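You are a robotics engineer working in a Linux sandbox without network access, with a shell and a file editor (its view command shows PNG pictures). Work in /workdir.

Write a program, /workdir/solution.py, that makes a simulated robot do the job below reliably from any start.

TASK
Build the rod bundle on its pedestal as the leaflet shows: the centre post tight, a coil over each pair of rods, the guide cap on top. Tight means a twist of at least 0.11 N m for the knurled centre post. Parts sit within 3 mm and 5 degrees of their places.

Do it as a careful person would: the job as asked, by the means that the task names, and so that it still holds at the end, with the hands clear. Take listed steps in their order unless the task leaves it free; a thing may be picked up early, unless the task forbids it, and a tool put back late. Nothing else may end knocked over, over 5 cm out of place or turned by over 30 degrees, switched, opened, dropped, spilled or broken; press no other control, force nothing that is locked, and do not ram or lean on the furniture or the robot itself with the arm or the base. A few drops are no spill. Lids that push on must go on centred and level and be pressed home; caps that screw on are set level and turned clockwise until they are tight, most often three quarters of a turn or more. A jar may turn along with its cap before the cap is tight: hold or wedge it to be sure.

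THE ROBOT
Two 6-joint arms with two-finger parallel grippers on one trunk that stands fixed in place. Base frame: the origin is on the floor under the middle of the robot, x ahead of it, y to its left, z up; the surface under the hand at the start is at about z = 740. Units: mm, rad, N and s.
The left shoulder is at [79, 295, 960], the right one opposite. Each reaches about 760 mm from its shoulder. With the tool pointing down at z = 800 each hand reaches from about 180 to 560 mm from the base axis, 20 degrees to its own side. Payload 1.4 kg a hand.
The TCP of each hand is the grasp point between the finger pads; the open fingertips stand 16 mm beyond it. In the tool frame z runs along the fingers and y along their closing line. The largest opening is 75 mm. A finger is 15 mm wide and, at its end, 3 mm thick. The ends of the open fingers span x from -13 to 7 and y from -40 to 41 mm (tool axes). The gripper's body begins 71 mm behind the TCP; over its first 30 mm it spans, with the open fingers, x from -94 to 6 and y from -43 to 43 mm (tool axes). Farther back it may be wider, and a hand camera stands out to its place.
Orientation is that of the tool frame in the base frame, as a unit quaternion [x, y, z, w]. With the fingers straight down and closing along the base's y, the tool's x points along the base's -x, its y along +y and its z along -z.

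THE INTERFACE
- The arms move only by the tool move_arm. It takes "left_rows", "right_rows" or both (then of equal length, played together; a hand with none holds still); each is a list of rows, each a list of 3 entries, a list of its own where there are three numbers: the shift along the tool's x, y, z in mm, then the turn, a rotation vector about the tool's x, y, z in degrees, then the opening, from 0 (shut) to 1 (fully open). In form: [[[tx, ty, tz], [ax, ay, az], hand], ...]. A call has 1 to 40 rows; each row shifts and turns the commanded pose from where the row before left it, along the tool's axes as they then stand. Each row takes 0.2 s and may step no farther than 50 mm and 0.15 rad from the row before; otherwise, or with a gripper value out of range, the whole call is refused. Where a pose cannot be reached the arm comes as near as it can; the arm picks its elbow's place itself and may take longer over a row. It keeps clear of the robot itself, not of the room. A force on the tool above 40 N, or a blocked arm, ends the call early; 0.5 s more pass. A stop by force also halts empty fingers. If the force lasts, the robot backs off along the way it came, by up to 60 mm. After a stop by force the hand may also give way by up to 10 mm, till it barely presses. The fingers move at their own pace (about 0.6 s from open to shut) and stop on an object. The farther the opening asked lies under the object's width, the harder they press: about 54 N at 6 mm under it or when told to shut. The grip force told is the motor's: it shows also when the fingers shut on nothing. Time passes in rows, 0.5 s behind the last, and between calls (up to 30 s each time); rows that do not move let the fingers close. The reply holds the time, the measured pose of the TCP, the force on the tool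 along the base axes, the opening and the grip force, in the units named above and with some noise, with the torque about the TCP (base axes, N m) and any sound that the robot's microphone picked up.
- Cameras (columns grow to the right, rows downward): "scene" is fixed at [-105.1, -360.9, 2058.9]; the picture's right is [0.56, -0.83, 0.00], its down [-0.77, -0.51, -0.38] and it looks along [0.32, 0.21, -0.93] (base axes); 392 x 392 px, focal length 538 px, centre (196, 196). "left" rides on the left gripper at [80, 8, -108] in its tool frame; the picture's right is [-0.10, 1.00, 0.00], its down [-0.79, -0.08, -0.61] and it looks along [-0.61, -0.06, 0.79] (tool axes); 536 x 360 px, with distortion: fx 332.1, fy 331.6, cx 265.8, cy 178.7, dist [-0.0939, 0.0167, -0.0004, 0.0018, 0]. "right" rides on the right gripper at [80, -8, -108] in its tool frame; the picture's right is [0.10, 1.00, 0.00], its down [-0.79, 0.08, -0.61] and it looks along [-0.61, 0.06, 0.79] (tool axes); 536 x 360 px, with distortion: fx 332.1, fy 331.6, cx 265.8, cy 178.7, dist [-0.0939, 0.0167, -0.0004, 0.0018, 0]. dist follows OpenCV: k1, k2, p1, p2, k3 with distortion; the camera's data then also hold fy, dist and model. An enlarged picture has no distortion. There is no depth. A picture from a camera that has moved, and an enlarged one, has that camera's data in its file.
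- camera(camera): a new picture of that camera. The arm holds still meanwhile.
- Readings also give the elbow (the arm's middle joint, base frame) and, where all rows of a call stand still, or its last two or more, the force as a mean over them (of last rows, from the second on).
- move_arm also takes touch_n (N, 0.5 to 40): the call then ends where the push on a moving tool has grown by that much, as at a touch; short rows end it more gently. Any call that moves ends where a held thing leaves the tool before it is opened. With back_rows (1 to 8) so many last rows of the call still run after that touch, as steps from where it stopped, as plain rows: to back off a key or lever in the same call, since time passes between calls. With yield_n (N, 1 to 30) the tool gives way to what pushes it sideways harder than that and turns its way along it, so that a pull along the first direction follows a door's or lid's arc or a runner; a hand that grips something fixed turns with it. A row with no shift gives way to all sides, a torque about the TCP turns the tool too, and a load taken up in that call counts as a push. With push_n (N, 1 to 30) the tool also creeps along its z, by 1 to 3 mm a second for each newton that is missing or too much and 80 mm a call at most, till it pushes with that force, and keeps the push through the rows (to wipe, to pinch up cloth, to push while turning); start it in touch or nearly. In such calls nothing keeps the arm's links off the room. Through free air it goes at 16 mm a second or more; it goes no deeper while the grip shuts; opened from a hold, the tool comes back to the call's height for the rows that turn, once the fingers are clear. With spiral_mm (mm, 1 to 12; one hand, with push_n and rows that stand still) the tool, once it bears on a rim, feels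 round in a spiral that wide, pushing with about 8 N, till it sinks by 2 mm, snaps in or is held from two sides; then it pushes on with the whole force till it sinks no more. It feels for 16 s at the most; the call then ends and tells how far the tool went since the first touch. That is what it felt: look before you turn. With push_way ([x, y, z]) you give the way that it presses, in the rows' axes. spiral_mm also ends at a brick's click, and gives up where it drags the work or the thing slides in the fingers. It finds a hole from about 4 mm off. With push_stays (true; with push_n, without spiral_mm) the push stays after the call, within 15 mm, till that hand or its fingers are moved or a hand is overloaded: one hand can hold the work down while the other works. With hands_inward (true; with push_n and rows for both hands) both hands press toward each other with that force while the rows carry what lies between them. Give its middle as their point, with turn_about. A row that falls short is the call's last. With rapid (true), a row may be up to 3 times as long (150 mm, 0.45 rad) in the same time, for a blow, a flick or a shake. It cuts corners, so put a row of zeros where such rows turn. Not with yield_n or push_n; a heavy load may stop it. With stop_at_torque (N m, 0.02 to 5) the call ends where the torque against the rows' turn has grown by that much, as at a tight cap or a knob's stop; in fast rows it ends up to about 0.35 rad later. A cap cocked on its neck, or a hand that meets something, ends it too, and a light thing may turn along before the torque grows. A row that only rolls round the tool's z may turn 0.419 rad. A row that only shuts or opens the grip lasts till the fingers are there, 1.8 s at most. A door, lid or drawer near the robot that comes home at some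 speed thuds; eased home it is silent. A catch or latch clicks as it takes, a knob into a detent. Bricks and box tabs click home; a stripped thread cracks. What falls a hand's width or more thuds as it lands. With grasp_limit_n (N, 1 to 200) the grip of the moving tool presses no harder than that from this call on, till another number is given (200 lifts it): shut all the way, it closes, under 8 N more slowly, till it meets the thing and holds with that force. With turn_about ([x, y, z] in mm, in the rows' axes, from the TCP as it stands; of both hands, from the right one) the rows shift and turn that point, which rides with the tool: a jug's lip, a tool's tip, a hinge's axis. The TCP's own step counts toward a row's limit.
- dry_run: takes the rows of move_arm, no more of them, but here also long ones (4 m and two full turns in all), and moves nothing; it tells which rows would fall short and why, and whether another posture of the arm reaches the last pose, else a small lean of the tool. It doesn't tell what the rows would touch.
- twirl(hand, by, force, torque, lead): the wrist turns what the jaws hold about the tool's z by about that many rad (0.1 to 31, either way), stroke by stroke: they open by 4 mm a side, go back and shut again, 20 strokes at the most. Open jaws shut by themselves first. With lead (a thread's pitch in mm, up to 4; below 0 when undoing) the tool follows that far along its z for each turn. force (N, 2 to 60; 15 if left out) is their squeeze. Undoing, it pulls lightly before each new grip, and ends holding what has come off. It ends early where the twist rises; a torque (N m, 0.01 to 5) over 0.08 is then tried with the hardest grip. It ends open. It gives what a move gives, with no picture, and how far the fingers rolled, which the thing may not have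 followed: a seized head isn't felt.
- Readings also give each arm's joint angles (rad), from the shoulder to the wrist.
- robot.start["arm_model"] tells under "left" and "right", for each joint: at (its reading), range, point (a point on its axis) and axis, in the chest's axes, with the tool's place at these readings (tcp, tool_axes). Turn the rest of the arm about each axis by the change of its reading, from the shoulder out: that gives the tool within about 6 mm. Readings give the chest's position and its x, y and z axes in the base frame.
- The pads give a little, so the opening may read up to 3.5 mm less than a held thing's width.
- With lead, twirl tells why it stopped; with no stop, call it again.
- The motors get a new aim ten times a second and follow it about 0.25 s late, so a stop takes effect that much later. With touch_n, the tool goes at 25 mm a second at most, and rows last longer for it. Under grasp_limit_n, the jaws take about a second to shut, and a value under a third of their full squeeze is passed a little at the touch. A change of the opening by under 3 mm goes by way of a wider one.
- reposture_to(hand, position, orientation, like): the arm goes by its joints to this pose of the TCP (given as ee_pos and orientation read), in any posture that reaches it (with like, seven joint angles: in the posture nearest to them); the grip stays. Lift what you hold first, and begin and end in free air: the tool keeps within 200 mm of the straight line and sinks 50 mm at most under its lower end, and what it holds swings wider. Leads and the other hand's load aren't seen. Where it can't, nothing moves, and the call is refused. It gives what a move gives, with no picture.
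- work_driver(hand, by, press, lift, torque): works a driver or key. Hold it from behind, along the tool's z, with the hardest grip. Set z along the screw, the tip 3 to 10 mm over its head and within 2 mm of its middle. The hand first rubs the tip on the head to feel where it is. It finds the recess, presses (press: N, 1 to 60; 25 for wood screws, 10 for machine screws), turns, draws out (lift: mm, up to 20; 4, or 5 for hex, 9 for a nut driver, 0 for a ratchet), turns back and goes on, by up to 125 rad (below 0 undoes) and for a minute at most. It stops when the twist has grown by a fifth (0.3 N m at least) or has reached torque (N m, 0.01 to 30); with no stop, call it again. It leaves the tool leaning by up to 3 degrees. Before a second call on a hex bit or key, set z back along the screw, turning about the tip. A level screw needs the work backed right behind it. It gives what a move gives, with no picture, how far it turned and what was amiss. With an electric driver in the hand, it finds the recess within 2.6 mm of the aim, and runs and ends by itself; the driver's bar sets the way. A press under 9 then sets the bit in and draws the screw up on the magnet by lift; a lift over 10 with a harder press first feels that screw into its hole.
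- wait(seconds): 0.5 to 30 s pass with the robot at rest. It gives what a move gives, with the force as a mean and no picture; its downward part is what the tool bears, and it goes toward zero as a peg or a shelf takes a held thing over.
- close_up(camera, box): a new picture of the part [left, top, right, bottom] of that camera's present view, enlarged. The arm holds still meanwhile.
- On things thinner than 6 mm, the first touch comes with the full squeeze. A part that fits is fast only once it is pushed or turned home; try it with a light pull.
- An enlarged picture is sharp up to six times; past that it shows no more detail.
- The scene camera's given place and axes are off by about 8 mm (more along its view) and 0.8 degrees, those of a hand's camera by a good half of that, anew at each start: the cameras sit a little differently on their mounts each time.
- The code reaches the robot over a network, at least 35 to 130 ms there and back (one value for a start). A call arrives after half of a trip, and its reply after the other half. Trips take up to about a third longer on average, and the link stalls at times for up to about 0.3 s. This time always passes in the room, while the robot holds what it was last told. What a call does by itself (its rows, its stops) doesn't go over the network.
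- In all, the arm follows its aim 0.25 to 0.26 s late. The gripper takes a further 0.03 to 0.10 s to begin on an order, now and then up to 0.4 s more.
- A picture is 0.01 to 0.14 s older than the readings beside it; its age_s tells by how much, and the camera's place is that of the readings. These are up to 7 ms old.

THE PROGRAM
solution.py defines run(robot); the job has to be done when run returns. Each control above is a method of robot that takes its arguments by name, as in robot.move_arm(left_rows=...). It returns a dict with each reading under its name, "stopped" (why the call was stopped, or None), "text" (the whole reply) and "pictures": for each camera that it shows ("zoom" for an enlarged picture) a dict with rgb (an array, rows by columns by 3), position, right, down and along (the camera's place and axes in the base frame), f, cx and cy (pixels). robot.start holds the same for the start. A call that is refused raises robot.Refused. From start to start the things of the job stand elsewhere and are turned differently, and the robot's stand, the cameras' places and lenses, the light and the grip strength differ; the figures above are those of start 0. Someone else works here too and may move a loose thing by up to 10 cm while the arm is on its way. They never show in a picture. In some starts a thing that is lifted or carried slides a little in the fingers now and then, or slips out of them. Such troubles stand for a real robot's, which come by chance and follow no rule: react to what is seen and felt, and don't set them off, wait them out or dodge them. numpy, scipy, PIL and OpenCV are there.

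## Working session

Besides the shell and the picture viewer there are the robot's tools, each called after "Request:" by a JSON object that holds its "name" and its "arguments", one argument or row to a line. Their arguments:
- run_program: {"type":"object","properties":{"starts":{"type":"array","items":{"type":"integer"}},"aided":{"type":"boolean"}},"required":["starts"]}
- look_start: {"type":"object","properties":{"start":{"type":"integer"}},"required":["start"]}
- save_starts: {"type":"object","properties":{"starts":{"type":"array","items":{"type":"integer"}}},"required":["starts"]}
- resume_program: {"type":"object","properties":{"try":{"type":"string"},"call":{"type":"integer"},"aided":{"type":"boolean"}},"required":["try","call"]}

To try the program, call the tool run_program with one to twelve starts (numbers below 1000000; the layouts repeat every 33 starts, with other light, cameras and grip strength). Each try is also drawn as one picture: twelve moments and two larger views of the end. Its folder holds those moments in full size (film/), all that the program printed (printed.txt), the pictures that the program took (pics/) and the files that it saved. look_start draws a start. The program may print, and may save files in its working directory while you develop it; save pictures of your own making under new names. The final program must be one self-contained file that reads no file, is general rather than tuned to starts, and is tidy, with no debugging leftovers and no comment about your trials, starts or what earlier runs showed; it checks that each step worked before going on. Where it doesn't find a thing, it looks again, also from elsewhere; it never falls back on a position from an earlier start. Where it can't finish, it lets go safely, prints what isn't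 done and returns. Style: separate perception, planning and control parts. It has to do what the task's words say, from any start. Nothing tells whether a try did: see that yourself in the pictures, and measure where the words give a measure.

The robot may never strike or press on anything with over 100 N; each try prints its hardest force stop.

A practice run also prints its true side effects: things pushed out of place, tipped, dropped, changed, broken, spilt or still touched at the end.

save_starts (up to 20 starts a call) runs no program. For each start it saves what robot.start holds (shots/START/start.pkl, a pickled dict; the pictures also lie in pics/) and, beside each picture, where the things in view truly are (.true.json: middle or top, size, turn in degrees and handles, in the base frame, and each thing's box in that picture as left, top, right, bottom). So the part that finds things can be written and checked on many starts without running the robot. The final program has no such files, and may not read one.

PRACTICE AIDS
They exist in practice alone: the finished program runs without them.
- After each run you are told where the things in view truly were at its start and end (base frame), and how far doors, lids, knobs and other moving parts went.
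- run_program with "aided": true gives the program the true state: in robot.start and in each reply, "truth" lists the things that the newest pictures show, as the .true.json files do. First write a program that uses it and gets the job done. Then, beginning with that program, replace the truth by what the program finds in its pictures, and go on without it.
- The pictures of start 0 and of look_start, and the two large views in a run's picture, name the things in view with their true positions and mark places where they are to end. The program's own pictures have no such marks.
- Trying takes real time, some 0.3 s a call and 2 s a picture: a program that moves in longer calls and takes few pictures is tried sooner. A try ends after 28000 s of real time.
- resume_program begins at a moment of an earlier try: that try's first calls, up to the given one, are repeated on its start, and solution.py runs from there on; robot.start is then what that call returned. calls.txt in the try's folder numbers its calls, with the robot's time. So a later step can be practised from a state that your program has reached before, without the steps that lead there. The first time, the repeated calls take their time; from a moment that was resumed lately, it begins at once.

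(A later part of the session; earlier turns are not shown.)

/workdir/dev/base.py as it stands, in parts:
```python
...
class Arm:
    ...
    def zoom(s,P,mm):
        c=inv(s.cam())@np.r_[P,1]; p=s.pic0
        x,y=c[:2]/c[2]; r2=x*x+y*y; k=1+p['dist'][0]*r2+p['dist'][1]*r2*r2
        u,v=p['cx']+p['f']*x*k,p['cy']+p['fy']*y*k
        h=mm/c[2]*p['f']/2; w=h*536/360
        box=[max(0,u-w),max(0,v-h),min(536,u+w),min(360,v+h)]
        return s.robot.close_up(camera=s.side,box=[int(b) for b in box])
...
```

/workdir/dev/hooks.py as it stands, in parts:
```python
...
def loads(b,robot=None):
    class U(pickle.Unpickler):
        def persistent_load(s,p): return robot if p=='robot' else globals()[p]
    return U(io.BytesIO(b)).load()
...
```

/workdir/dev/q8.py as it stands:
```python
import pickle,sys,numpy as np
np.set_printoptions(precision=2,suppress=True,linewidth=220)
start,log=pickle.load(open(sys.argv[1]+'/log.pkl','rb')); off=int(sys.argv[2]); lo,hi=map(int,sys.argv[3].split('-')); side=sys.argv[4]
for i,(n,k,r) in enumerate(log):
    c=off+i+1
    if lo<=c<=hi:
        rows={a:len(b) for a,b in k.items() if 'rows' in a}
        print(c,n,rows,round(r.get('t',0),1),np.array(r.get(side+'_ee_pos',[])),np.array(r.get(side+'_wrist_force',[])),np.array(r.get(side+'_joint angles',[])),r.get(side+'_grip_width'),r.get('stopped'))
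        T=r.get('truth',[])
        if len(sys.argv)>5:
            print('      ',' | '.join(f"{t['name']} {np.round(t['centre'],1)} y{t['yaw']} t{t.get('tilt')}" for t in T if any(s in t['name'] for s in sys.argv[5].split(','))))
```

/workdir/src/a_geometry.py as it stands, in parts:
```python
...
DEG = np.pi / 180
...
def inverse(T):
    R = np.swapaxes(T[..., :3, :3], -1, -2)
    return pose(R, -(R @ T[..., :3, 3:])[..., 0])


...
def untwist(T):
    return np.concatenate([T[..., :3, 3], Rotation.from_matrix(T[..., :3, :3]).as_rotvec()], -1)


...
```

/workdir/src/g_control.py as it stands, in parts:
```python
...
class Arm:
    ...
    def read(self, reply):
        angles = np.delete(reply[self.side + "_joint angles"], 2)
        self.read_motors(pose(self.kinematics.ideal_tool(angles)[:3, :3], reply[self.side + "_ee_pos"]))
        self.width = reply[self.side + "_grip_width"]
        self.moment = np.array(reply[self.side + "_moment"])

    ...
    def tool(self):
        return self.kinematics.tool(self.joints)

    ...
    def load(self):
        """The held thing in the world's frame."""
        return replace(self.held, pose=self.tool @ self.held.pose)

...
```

View /workdir/v/a.png

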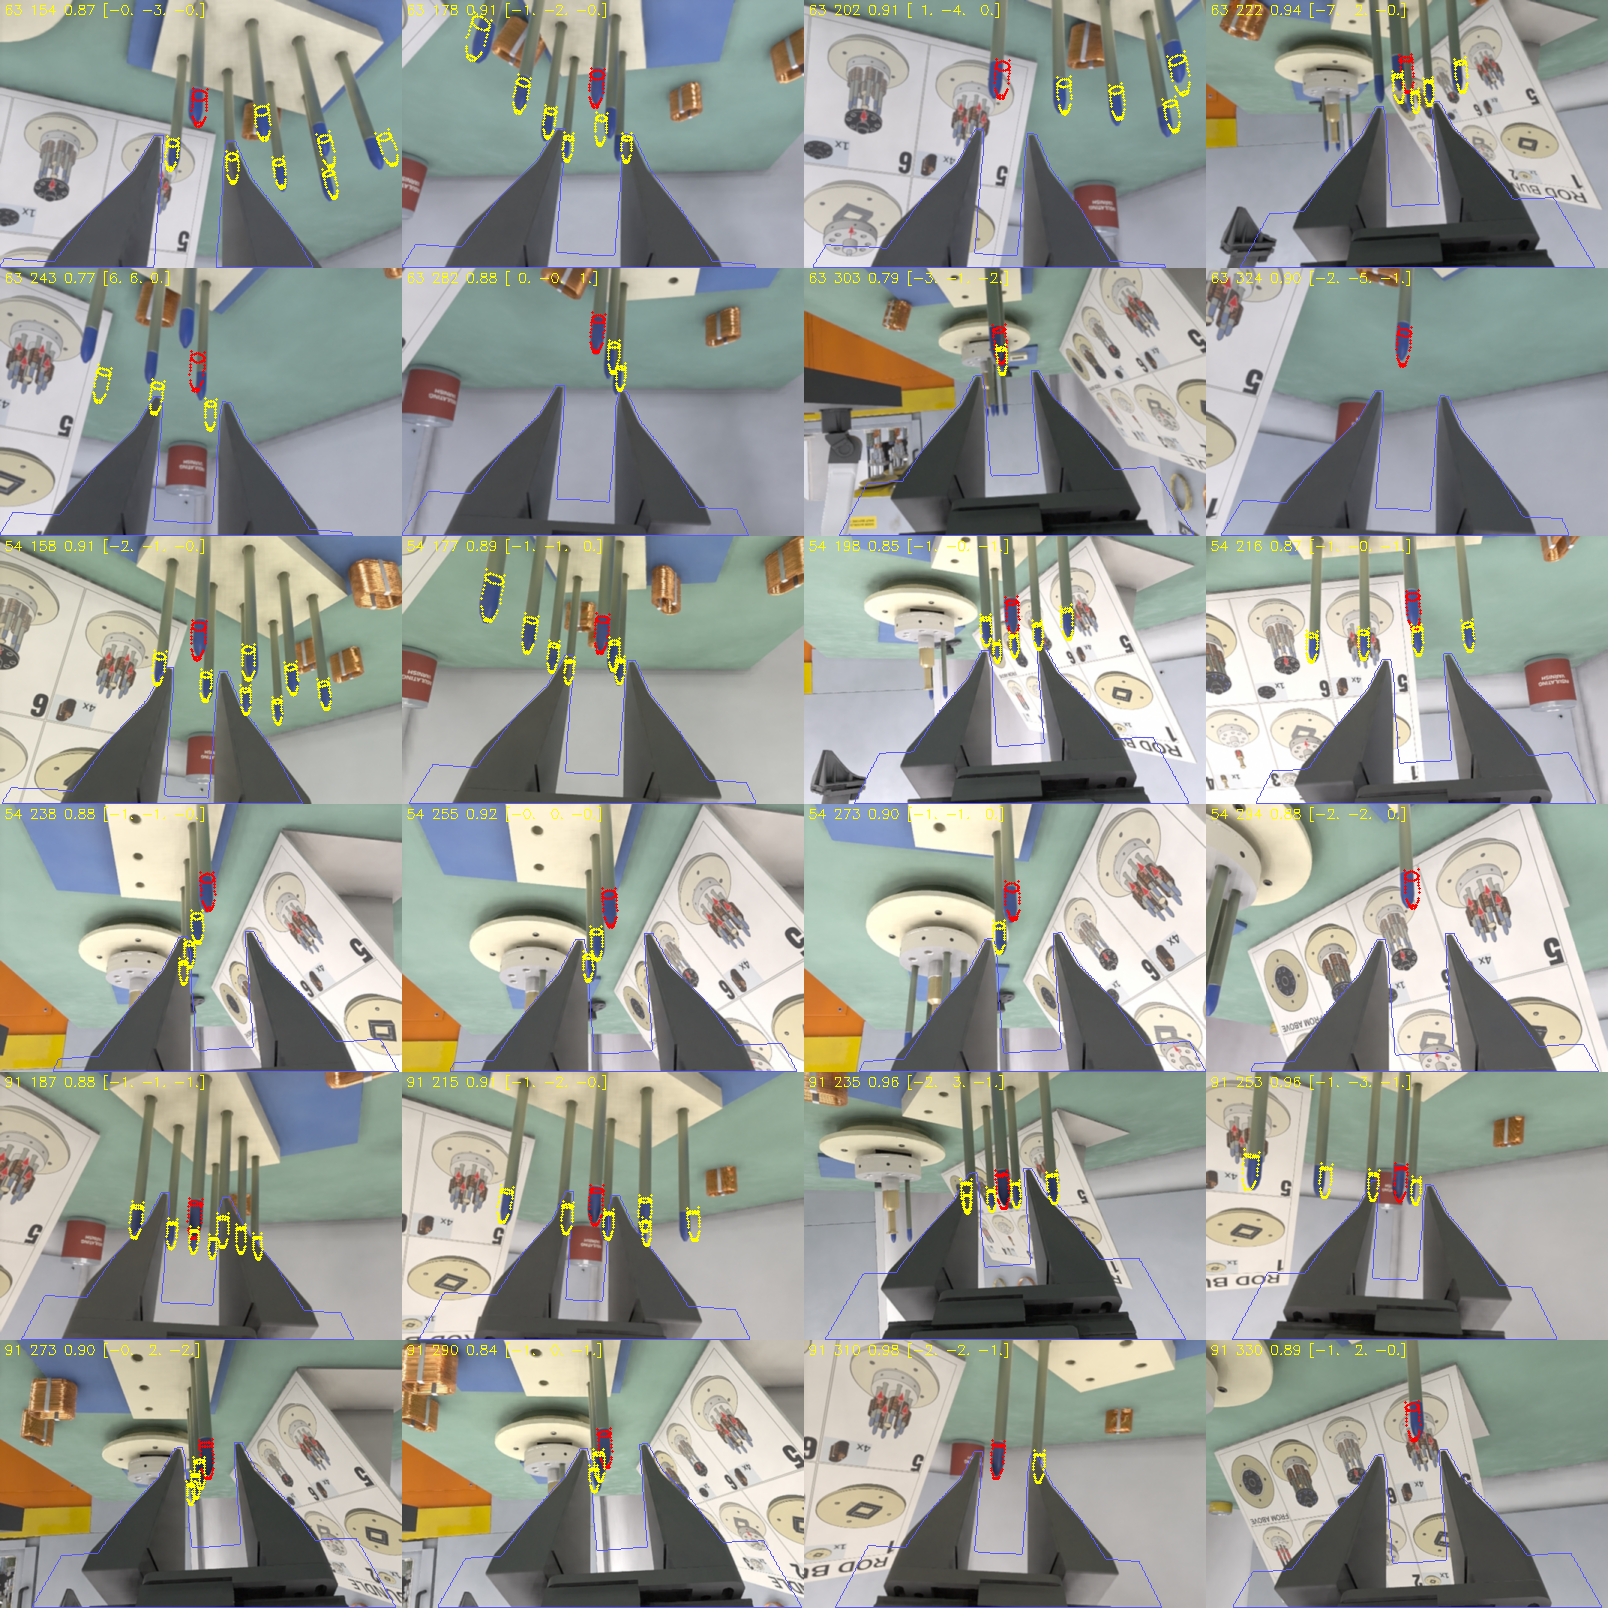

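```bash
cd /workdir && ls runs/033_start63/pics | sed -n 1,6p; ls runs/033_start63/pics | wc -l; ls runs/033_start63/pics | grep "^24[0-9]\|^22[0-3]"; python - <<'EOF'
import pickle,numpy as np,json,glob
start,log=pickle.load(open('runs/033_start63/log.pkl','rb'))
for i in (241,242,243):
    n,k,r=log[i]; print(i+1,n,[ (np.round(a,1).tolist(),np.round(b,1).tolist()) for a,b,c in k.get('right_rows',[])][-8:]); print(r['text'][:900]); print()
EOF
grep -n "^ *24[1-4]" runs/033_start63/calls.txt | cut -c1-250
```

```text
000_left.json
000_left.png
000_right.json
000_right.png
000_scene.json
000_scene.png
722
223_zoom.json
223_zoom.png
249_zoom.json
249_zoom.png
242 move_arm [([3.8, 42.2, 10.3], [-1.7, -1.0, -3.1]), ([0.0, 0.0, 0.0], [0.0, 0.0, 0.0]), ([0.0, 0.0, 0.0], [0.0, 0.0, 0.0]), ([-12.7, -6.4, 7.8], [-0.1, 0.7, 0.0]), ([-14.2, -1.9, 7.3], [-0.0, 0.0, 0.0]), ([-14.2, -1.9, 7.3], [-0.0, 0.0, 0.0]), ([-14.2, -1.9, 7.3], [-0.0, -0.0, 0.0]), ([0.0, 0.0, 0.0], [0.0, 0.0, 0.0])]
t: 401.2
left_ee_pos: [311.7, 364.4, 1030.9]
left_orientation: [-0.124, 0.984, 0.018, 0.127]
left_wrist_force: [1.3, 1.1, 2.5]
left_moment: [-0.01, 0.0, -0.06]
left_grip_width: 13.4
left_grip_force: 0.1
left_joint angles: [-0.25, -0.098, 0.0, 1.702, 1.279, 1.574, 0.0]
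left_elbow: [55.0, 298.6, 1224.0]
right_ee_pos: [490.2, 69.9, 892.5]
right_orientation: [-0.244, 0.941, 0.039, 0.231]
right_wrist_force: [5.5, 6.2, 1.7]
right_moment: [-0.05, 0.07, -0.02]
right_grip_width: 31.4
right_grip_force: 0.1
right_joint angles: [0.737, 1.079, 0.0, 0.565, 1.047, 1.714, 0.197]
right_elbow: [245.8, -129.0, 1085.1]
right joints allow a turn about the tool's z of: [1.92, -2.269]
chest position: [0.1, 0.0, 959.9]
chest axes: [[1.0, 0.0, 0.0], [0.0, 1.0, 0.0], [0.0, 0.0, 1.0]]

243 close_up []
1.14 times; it has an f, cx and cy of its own

244 move_arm [([-2.6, 4.6, 3.6], [0.5, 0.4, -0.7]), ([3.1, 3.1, 3.0], [0.2, 0.5, -0.6])]
t: 402.5
left_ee_pos: [311.6, 364.4, 1030.9]
left_orientation: [-0.124, 0.984, 0.018, 0.127]
left_wrist_force: [2.0, 0.7, 1.1]
left_moment: [-0.02, -0.01, -0.06]
left_grip_width: 13.4
left_grip_force: 0.0
left_joint angles: [-0.25, -0.098, 0.0, 1.702, 1.279, 1.574, 0.0]
left_elbow: [55.0, 298.6, 1224.0]
right_ee_pos: [488.1, 72.0, 879.5]
right_orientation: [-0.255, 0.943, 0.026, 0.213]
right_wrist_force: [2.4, 1.7, -1.5]
right_moment: [-0.04, 0.06, -0.02]
right_grip_width: 31.4
right_grip_force: 0.1
right_joint angles: [0.744, 1.237, 0.0, 0.29, 1.206, 1.719, 0.185]
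right_elbow: [257.6, -117.2, 1047.1]
right joints allow a turn about the tool's z of: [1.92, -0.698]
chest position: [0.1, 0.0, 959.9]
chest axes: [[1.0, 0.0, 0.0], [0.0, 1.0, 0.0], [0.0, 0.0, 1.0]]

241:241 395.3 s move_arm
242:242 401.2 s move_arm
243:243 401.3 s close_up
244:244 402.5 s move_arm
```

```bash
cd /workdir && python dev/q8.py runs/033_start63 0 250-258 right; python - <<'EOF'
exec(open('/workdir/dev/lib.py').read())
n,job=loads(open('runs/033_start63/job_239.pkl','rb').read())
a=job.arms[1]; print(a.kinematics.errors[:12]/DEG, a.kinematics.errors[12:])
N=loads(open('runs/033_start63/notes.pkl','rb').read())
start,log=pickle.load(open('runs/033_start63/log.pkl','rb'))
for tag,n,v,th,ex in N:
    if tag in('above','held') and n in(178,188,202,243,253,255,282,324):
        r=log[n-2][2]; q=np.delete(r['right_joint angles'],2); T=a.kinematics.tool(q)@a.mount
        print(n,tag,q,'reading->view',untwist(inverse(T)@v.camera)*[1,1,1,57,57,57])
EOF
cat runs/033_start63/pics/249_zoom.json; ls runs/033_start63/pics | sed -n 60,120p | grep json | tr '\n' ' '
```

```text
250 move_arm {'right_rows': 1} 409.3 [501.2  77.8 846.2] [ 6.3  7.1 -0.3] [0.74 1.18 0.   0.55 0.97 1.72 0.2 ] 5.5 None
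251 move_arm {'right_rows': 5} 410.9 [499.6  73.6 895. ] [ 2.1  2.  -0.8] [0.73 1.21 0.   0.29 1.17 1.72 0.2 ] 5.5 None
252 move_arm {'right_rows': 17} 415.7 [ 448.1 -176.7  913.1] [-5.9 -1.6 -2. ] [ 0.3   0.3   0.    1.77  0.63  1.5  -0.18] 5.4 None
253 close_up {} 0 [] [] [] None None
254 move_arm {'right_rows': 6} 417.8 [ 455.4 -173.   893.8] [2.6 1.1 3.9] [ 0.29  0.32  0.    1.83  0.5   1.47 -0.16] 5.4 None
255 close_up {} 0 [] [] [] None None
256 move_arm {'right_rows': 1} 418.8 [ 456.6 -172.7  893.6] [2.8 0.2 8.3] [ 0.29  0.32  0.    1.84  0.49  1.47 -0.16] 5.4 None
257 close_up {} 0 [] [] [] None None
258 move_arm {'right_rows': 9} 421.4 [ 452.5 -177.   893.8] [-0.1  0.8  4.3] [ 0.28  0.31  0.    1.84  0.5   1.46 -0.19] 5.4 None
[ 0.35  0.28 -0.61 -3.47 -2.93  0.28  0.    0.06  0.12  0.47  0.32 -0.01] [-3.34 -0.95 -2.46  0.   -0.02  0.   -0.88 -1.26 -0.33  0.01 -0.    0.  ]
178 above [ 0.61  0.98  0.71  1.07  1.28 -0.62] reading->view [ 0.83 -0.53 -1.49  0.16 -0.12  0.2 ]
188 held [0.36 0.6  1.3  0.93 1.99 0.81] reading->view [ 0.18  0.43 -0.28 -0.06  0.13  0.01]
202 above [0.61 0.99 0.7  0.99 1.77 0.3 ] reading->view [-1.5   1.    0.32 -0.19 -0.2   0.12]
243 above [0.74 1.08 0.56 1.05 1.71 0.2 ] reading->view [-1.07  0.71  0.03 -0.16 -0.02  0.06]
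253 held [ 0.3   0.3   1.77  0.63  1.5  -0.18] reading->view [ 0.57  1.66  0.19 -0.23  0.05 -0.07]
255 held [ 0.29  0.32  1.83  0.5   1.47 -0.16] reading->view [ 0.56  0.25 -0.31  0.    0.15 -0.12]
282 above [ 0.53  1.02  0.7   0.92  1.14 -0.64] reading->view [ 0.95  2.55  0.44 -0.22  0.06 -0.22]
324 above [ 0.67  0.98  0.79  0.74  1.52 -0.09] reading->view [-1.11  0.17 -1.11  0.04 -0.18  0.  ]
{"position": [344.4, -196.0, 970.2], "right": [-0.0663, 0.9946, -0.0807], "down": [0.421, 0.1012, 0.9014], "along": [0.9046, 0.0259, -0.4254], "f": 346.2, "cx": 277.8, "cy": 202.0, "age_s": 0.099}086_zoom.json 088_zoom.json 095_zoom.json 098_zoom.json 100_zoom.json 109_zoom.json 115_zoom.json 179_zoom.json 181_zoom.json 183_zoom.json 186_zoom.json 196_zoom.json 198_zoom.json 200_zoom.json 202_zoom.json 204_zoom.json 210_zoom.json 212_zoom.json 223_zoom.json 225_zoom.json 227_zoom.json 229_zoom.json 235_zoom.json 238_zoom.json 249_zoom.json 251_zoom.json 256_zoom.json 260_zoom.json 268_zoom.json 271_zoom.json 
```

```bash
cd /workdir && cat > dev/q25.py <<'EOF'
import pickle,sys,numpy as np
np.set_printoptions(precision=2,suppress=True,linewidth=220)
for run in sys.argv[1:]:
    start,log=pickle.load(open(run+'/log.pkl','rb')); tot=0; print(run)
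    for i in range(1,len(log)):
        (n0,k0,a),(n1,k1,b)=log[i-1],log[i]
        if n1=='close_up' and n0=='move_arm' and 'truth' in a and 'truth' in b:
            side='left' if 'left_rows' in k0 else 'right'
            if a[side+'_grip_force']<3: continue
            tcp=np.array(a[side+'_ee_pos'])
            near=lambda T:min(T,key=lambda t:np.linalg.norm(t['centre']-tcp))
            if not a['truth'] or not b['truth']: continue
            ta,tb=near(a['truth']),near(b['truth']); tot+=1
            d=np.subtract(tb['centre'],ta['centre'])
            if ta['name']==tb['name'] and 1.8<np.linalg.norm(d)<15: print('  ',i+1,side,len(k0[side+'_rows']),ta['name'],d,np.array(a[side+'_joint angles']))
    print('  of',tot)
EOF
python dev/q25.py runs/033_start63 runs/033_start54 runs/033_start49 runs/030_start91 runs/030_start84 runs/032_start42 runs/029_start66; grep -h "see: collar\|see: pedestal" runs/033_start*/printed.txt runs/030_start84/printed.txt runs/030_start91/printed.txt runs/032*/printed.txt | awk '{for(i=1;i<=NF;i++) if($i=="sc"){split($(i+1),a,"/"); if(a[1]>0 && a[1]<0.55) print}}' | cut -c1-150 | head -30
```

```text
runs/033_start63
   214 right 7 blue-tipped rod [ 1.  0. -2.] [0.3  0.41 0.   1.74 0.56 1.75 0.26]
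   253 right 17 blue-tipped rod [4. 1. 4.] [ 0.3   0.3   0.    1.77  0.63  1.5  -0.18]
  of 302
runs/033_start54
   248 left 7 blue-tipped rod [ 0.  0. -2.] [ 0.63  0.89  0.    0.96  0.84  1.48 -0.18]
  of 43
runs/033_start49
   459 right 19 guide cap [-1. -1. -2.] [0.74 0.69 0.   0.97 0.81 1.68 0.18]
  of 30
runs/030_start91
  of 37
runs/030_start84
  of 40
runs/032_start42
  of 47
runs/029_start66
  of 27
[253 416s] see: collar [ 489.5 -150.6  805.8] tilt 0.7 sc 0.23/28 [ 0.9 -0.7  0.4  0.   0.  -0. ]
[430 739s] see: pedestal [536.6 -64.6 757. ] tilt 0.1 sc 0.25/15 [-0.   0.3  1.   0.1 -0.  -0. ]
[430 739s] see: collar [535.9 -64.6 805.2] tilt 0.5 sc 0.30/28 [-0.8  0.4 -0.2 -0.   0.1  0. ]
```

```bash
cd /workdir && python - <<'EOF'
import pickle,numpy as np
start,log=pickle.load(open('runs/033_start63/log.pkl','rb'))
for i in (250,251):
    n,k,r=log[i]
    for a,b,c in k['right_rows']: print(np.round(a,1),np.round(b,1))
    print(r['text'][:60], r['real'])
print(log[252][2]['text'],log[252][1],log[252][2].keys())
EOF
grep -n "^ *25[0-4]" runs/033_start63/calls.txt | cut -c1-250; python - <<'EOF'
import json,glob
for f in sorted(glob.glob('/workdir/runs/033_start63/pics/*zoom.json'),key=lambda f:int(f.split('/')[-1].split('_')[0]))[60:100]:
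    d=json.load(open(f)); print(f.split('/')[-1],d['position'],d['age_s'],end=' | ')
EOF
```

```text
[ 1.3 -1.1 -2.9] [ 0.2  1.  -0.1]
[-4.2 -0.7 -8.2] [-0.   0.   0.1]
[-3.3 -0.9 -8.4] [0.  0.  0.1]
[ -6.8  -1.4 -16.4] [-0.2 -0.9  0.2]
[-1.3 -1.3 -8.5] [0.  0.  0.1]
t: 410.9
left_ee_pos: [311.2, 364.5, 1030.6]
left_orientatio 2.7076492309570312
[-0.1  0.  -0. ] [-0. -0.  0.]
[0. 0. 0.] [0. 0. 0.]
[ -0.7 -18.   -8.8] [-0.6  0.1 -0.4]
[  4.3 -19.4 -11.2] [-0.2  0.1 -0. ]
[  9.1 -19.1 -11.6] [-0.2  0.1 -0. ]
[ 13.8 -18.3 -11.6] [-0.2  0.1 -0. ]
[ 18.3 -17.2 -11.3] [-0.2  0.  -0. ]
[ 22.6 -15.7 -10.8] [-0.2 -0.  -0. ]
[ 26.7 -13.9 -10. ] [-0.2 -0.  -0. ]
[ 30.4 -11.8  -8.9] [-0.2 -0.1 -0. ]
[0. 0. 0.] [0. 0. 0.]
[0. 0. 0.] [0. 0. 0.]
[  2.7 -15.6  -0.7] [-0.1  0.2  0. ]
[  3.5 -15.5  -0.9] [-0.1  0.4  0. ]
[  1.1 -15.7  -0.1] [-0.1  0.1  0. ]
[  3.9 -15.5   2.5] [-0.2  0.6  0.1]
[0. 0. 0.] [0. 0. 0.]
t: 415.7
left_ee_pos: [311.1, 364.5, 1030.6]
left_orientatio 6.387120485305786
1.09 times; it has an f, cx and cy of its own {'camera': 'right', 'box': [34, 0, 489, 306]} dict_keys(['stopped', 'text', '1.09 times; it has an f, cx and cy of its own', 'truth', 'real'])
250:250 409.3 s move_arm
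251:251 410.9 s move_arm
252:252 415.7 s move_arm
253:253 415.8 s close_up
254:254 417.8 s move_arm
293_zoom.json [347.3, -239.5, 976.3] 0.085 | 295_zoom.json [350.7, -237.6, 950.3] 0.075 | 297_zoom.json [351.6, -237.1, 949.1] 0.092 | 299_zoom.json [349.7, -243.8, 950.4] 0.08 | 302_zoom.json [351.0, -243.3, 949.1] 0.1 | 304_zoom.json [350.0, -244.4, 950.7] 0.091 | 306_zoom.json [352.0, -244.4, 948.7] 0.088 | 308_zoom.json [344.9, -249.9, 944.6] 0.099 | 313_zoom.json [352.5, -249.6, 985.4] 0.087 | 315_zoom.json [315.3, -292.1, 961.8] 0.096 | 317_zoom.json [290.5, -179.8, 984.7] 0.1 | 319_zoom.json [255.7, -101.1, 903.1] 0.098 | 322_zoom.json [323.5, -29.6, 949.3] 0.091 | 324_zoom.json [508.6, -94.0, 938.0] 0.087 | 335_zoom.json [396.1, -45.6, 935.6] 0.096 | 337_zoom.json [393.6, -44.6, 899.9] 0.078 | 342_zoom.json [392.4, -46.4, 939.4] 0.103 | 346_zoom.json [552.2, 251.5, 902.4] 0.086 | 357_zoom.json [468.7, -18.5, 915.2] 0.079 | 359_zoom.json [465.6, -19.0, 879.8] 0.085 | 364_zoom.json [463.0, -17.3, 915.4] 0.093 | 369_zoom.json [439.8, -21.6, 938.9] 0.098 | 379_zoom.json [354.3, -72.4, 969.8] 0.099 | 381_zoom.json [351.5, -73.5, 934.4] 0.081 | 383_zoom.json [351.3, -73.0, 932.3] 0.1 | 385_zoom.json [353.8, -76.4, 933.5] 0.092 | 387_zoom.json [353.9, -76.5, 933.2] 0.078 | 389_zoom.json [353.4, -75.3, 934.3] 0.08 | 391_zoom.json [353.6, -75.6, 932.0] 0.083 | 394_zoom.json [353.9, -74.2, 933.2] 0.105 | 396_zoom.json [354.3, -74.4, 932.3] 0.098 | 398_zoom.json [354.9, -71.2, 933.6] 0.086 | 400_zoom.json [354.8, -70.8, 931.4] 0.08 | 402_zoom.json [355.6, -75.1, 933.0] 0.091 | 404_zoom.json [355.4, -74.8, 932.5] 0.098 | 406_zoom.json [357.6, -75.6, 933.4] 0.096 | 408_zoom.json [357.8, -75.9, 932.8] 0.073 | 410_zoom.json [357.0, -73.1, 933.4] 0.085 | 412_zoom.json [357.1, -73.2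, 932.3] 0.081 | 414_zoom.json [359.0, -76.9, 934.1] 0.083 | 
```

```bash
cd /workdir && ls && ls runs | tail -8 && cat build.sh final.sh && wc -l src/*.py && cat dev/m2.py dev/m6.py dev/hooks.py
```

```text
build.sh
dev
final.sh
mont.py
pics
runs
shots
solution.py
src
src_old1
src_old2
src_old3
src_old4
src_old5
src_old6
src_old7
src_old8
src_old9
start0
tab.py
v
030_start71
030_start84
030_start91
031_start71
032_start42
033_start49
033_start54
033_start63
#!/bin/bash
# build.sh [dev main]
cd /workdir
if [ -z "$1" ]; then cat src/*.py > solution.py; else cat src/*.py dev/hooks.py "$@" > solution.py; fi
python -c "compile(open('solution.py').read(),'s','exec')"; wc -l solution.py
#!/bin/bash
cd /workdir
cat src/*.py | grep -v '^ *note(' > solution.py
python -c "compile(open('solution.py').read(),'s','exec')"; wc -l solution.py; grep -n "note\b\|remember" solution.py
   105 src/a_geometry.py
   427 src/b_shapes.py
   128 src/c_robot.py
   169 src/d_vision.py
   441 src/e_finding.py
   708 src/f_planning.py
   193 src/g_control.py
   658 src/h_job.py
  2829 total
def run(robot):
    t0=time.time(); robot,job=begin(robot)
    try:
        job.persist(job.prepare); checkpoint(job)
        for t in job.scene.things:
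            if t.shape is not ROD: note('stock',t)
        rest(job)
    except Exception: traceback.print_exc(file=sys.stdout)
    finish(robot,t0)
def run(robot):
    t0=time.time(); robot,job=begin(robot,'/workdir/runs/030_start71/job_74.pkl')
    inject({('rod',2):0.5,('rod',6):0.85,('coil',2):0.6})
    Job.INSIDE=3.5; recover=Job.recover
    def rec(job,seat): Job.INSIDE=5.0; recover(job,seat)
    Job.recover=rec
    try:
        rest(job)
    except Exception: traceback.print_exc(file=sys.stdout)
    finish(robot,t0)

# ---------------- development only
import pickle, time, traceback, sys, io, zlib, base64
np.set_printoptions(precision=2,suppress=True,linewidth=200)
class Tap:
    def __init__(s,robot): s.robot=robot; s.Refused=robot.Refused; s.start=robot.start; s.n=0; s.log=[]; s.truth={}; s.t=0; s.see(robot.start)
    def see(s,r):
        s.t=r.get('t',s.t)
        if 'truth' in r: s.last_truth=r['truth']
    def __getattr__(s,name):
        if name.startswith('_') or name in('last_truth',): raise AttributeError(name)
        def call(**kw):
            s.n+=1; t=time.time(); r=getattr(s.robot,name)(**kw); s.see(r); SPENT[name]=SPENT.get(name,0)+round(time.time()-t,2)
            r['real']=time.time()-t; s.log.append((name,kw,r))
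            if r.get('stopped') or 'short' in r.get('text','') or (name!='close_up' and set(kw)-{'left_rows','right_rows'} and VERBOSE): print(f'   [{s.n}] {name}',{k:v for k,v in kw.items() if 'rows' not in k},'STOP:',r.get('stopped'),'|',' / '.join(l for l in r['text'].split('\n') if not l.startswith(('left_','right_','chest','t:')))[:400])
            return r
        return call
VERBOSE=False; SPENT={}
NOTES=[]
class _P(pickle.Pickler):
    def persistent_id(s,o):
        if isinstance(o,Tap): return 'robot'
        for n in('PEDESTAL','RACK','LEAFLET','COLLAR','POST','ROD','COIL','CAP'):
            if o is globals()[n]: return n
        if isinstance(o,type) and globals().get(o.__name__) is o and o.__module__==Job.__module__: return o.__name__
    def reducer_override(s,o):
        if not isinstance(o,type) and type(o).__module__==Job.__module__ and hasattr(o,'__dict__') and not callable(o):
            d=o.__dict__
            if isinstance(o,View): d=dict(d,image=d['image'].astype(np.float16))
            return (object.__new__,(type(o),),d)
        return NotImplemented
def dumps(o):
    f=io.BytesIO(); _P(f).dump(o); return f.getvalue()
def loads(b,robot=None):
    class U(pickle.Unpickler):
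        def persistent_load(s,p): return robot if p=='robot' else globals()[p]
    return U(io.BytesIO(b)).load()
def _fix(s,d):
    s.__dict__.update(d); s.image=s.image.astype(np.float32)
View.__setstate__=_fix
View.__copy__=lambda s:(lambda o:(o.__dict__.update(s.__dict__),o)[1])(object.__new__(View))
def save(name,o): open(name,'wb').write(dumps(o))
_MEM=[None]
_read=Arm.read
def _reading(s,r): _read(s,r); s.force=np.array(r[s.side+'_wrist_force'])
Arm.read=_reading
def remember(x=None):
    if x is not None: _MEM[0]=x
    return _MEM[0]
def note(tag,*a):
    if tag=='before': return
    out=[]
    for x in a:
        if isinstance(x,View): NOTES.append((tag,ROBOT.n,x,next((y for y in a if isinstance(y,Thing)),None),[y for y in a if isinstance(y,tuple)]))
        elif isinstance(x,tuple): pass
        elif isinstance(x,Thing): out.append(f'{x.shape.name} {x.middle.round(1)} tilt {x.tilt/DEG:.1f} sc {x.score:.2f}/{x.found}')
        elif isinstance(x,Grasp):
            z=x.frame[:3,2]; out.append(f'{x.arm.side} cost {x.cost:.1f} w {x.width:.0f}/{x.opening:.0f} pitch {np.arctan2(np.hypot(z[0],z[1]),-z[2])/DEG*(1 if x.frame[2,0]<=0 else -1):.0f} h {apply(x.frame,PAD)[2]:.0f}')
        elif isinstance(x,np.ndarray) and x.shape==(6,): out.append(str(np.r_[x[:3],x[3:]/DEG].round(1)))
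        elif isinstance(x,np.ndarray): out.append(str(x.round(1)))
        elif isinstance(x,float): out.append(f'{x:.2f}')
        else: out.append(str(x))
    print(f'[{ROBOT.n} {ROBOT.t:.0f}s] {tag}:',' '.join(out))
def finish(robot,t0):
    save('notes.pkl',NOTES); pickle.dump((robot.start,[(n,k,{a:b for a,b in r.items() if a!='pictures'}) for n,k,r in robot.log]),open('log.pkl','wb'))
    print('real',round(time.time()-t0),'sim',robot.t,'calls',robot.n,{k:round(v) for k,v in SPENT.items()})
def begin(robot,resume=None):
    global ROBOT
    ROBOT=robot=Tap(robot)
    if resume:
        robot.n,job=loads(open(resume,'rb').read(),robot)
        return robot,job
    return robot,Job(robot)
def checkpoint(job): save(f'job_{ROBOT.n}.pkl',(ROBOT.n,job)); print('checkpoint',ROBOT.n)
def rest(job,shapes=None):
    for shape in shapes or (COLLAR,POST,ROD,COIL,CAP):
        if shape not in job.seats: job.seats[shape]=plan_seats(job.scene,job.arms,shape)
        for seat in job.seats[shape]:
            if seat.part is None:
                job.persist(job.screw_on if shape is POST else job.fit,seat); checkpoint(job)
    job.persist(job.look_over)
    job.persist(job.leave)
    print('BUILT')
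def inject(drops):
    """drops: {(shape name, number of the carry): share of the way}"""
    travel,take,count,todo=Arm.travel,Job.take,{},[]
    def taking(job,grasp,part):
        take(job,grasp,part); k=count[part.shape.name]=count.get(part.shape.name,0)+1
        todo[:]=[drops[part.shape.name,k]] if (part.shape.name,k) in drops else []
    def dropping(arm,scene,goal,opening=None):
        if todo and arm.held is not None:
            f=todo.pop()
            T=arm.kinematics.tool(arm.joints+(goal-arm.joints)*f); top=max(T[2,3],arm.tool[2,3],arm.kinematics.tool(goal)[2,3]+(25 if 0.4<f<1 else 0))
            if f>0: travel(arm,scene,arm.kinematics.joints(rise(top-T[2,3])@T))
            arm.set_opening(arm.width+8); arm.set_opening(0); note('DROPPED',f,arm.load)
            raise Stopped('dropped on purpose')
        travel(arm,scene,goal,opening)
    Arm.travel,Job.take=dropping,taking
```

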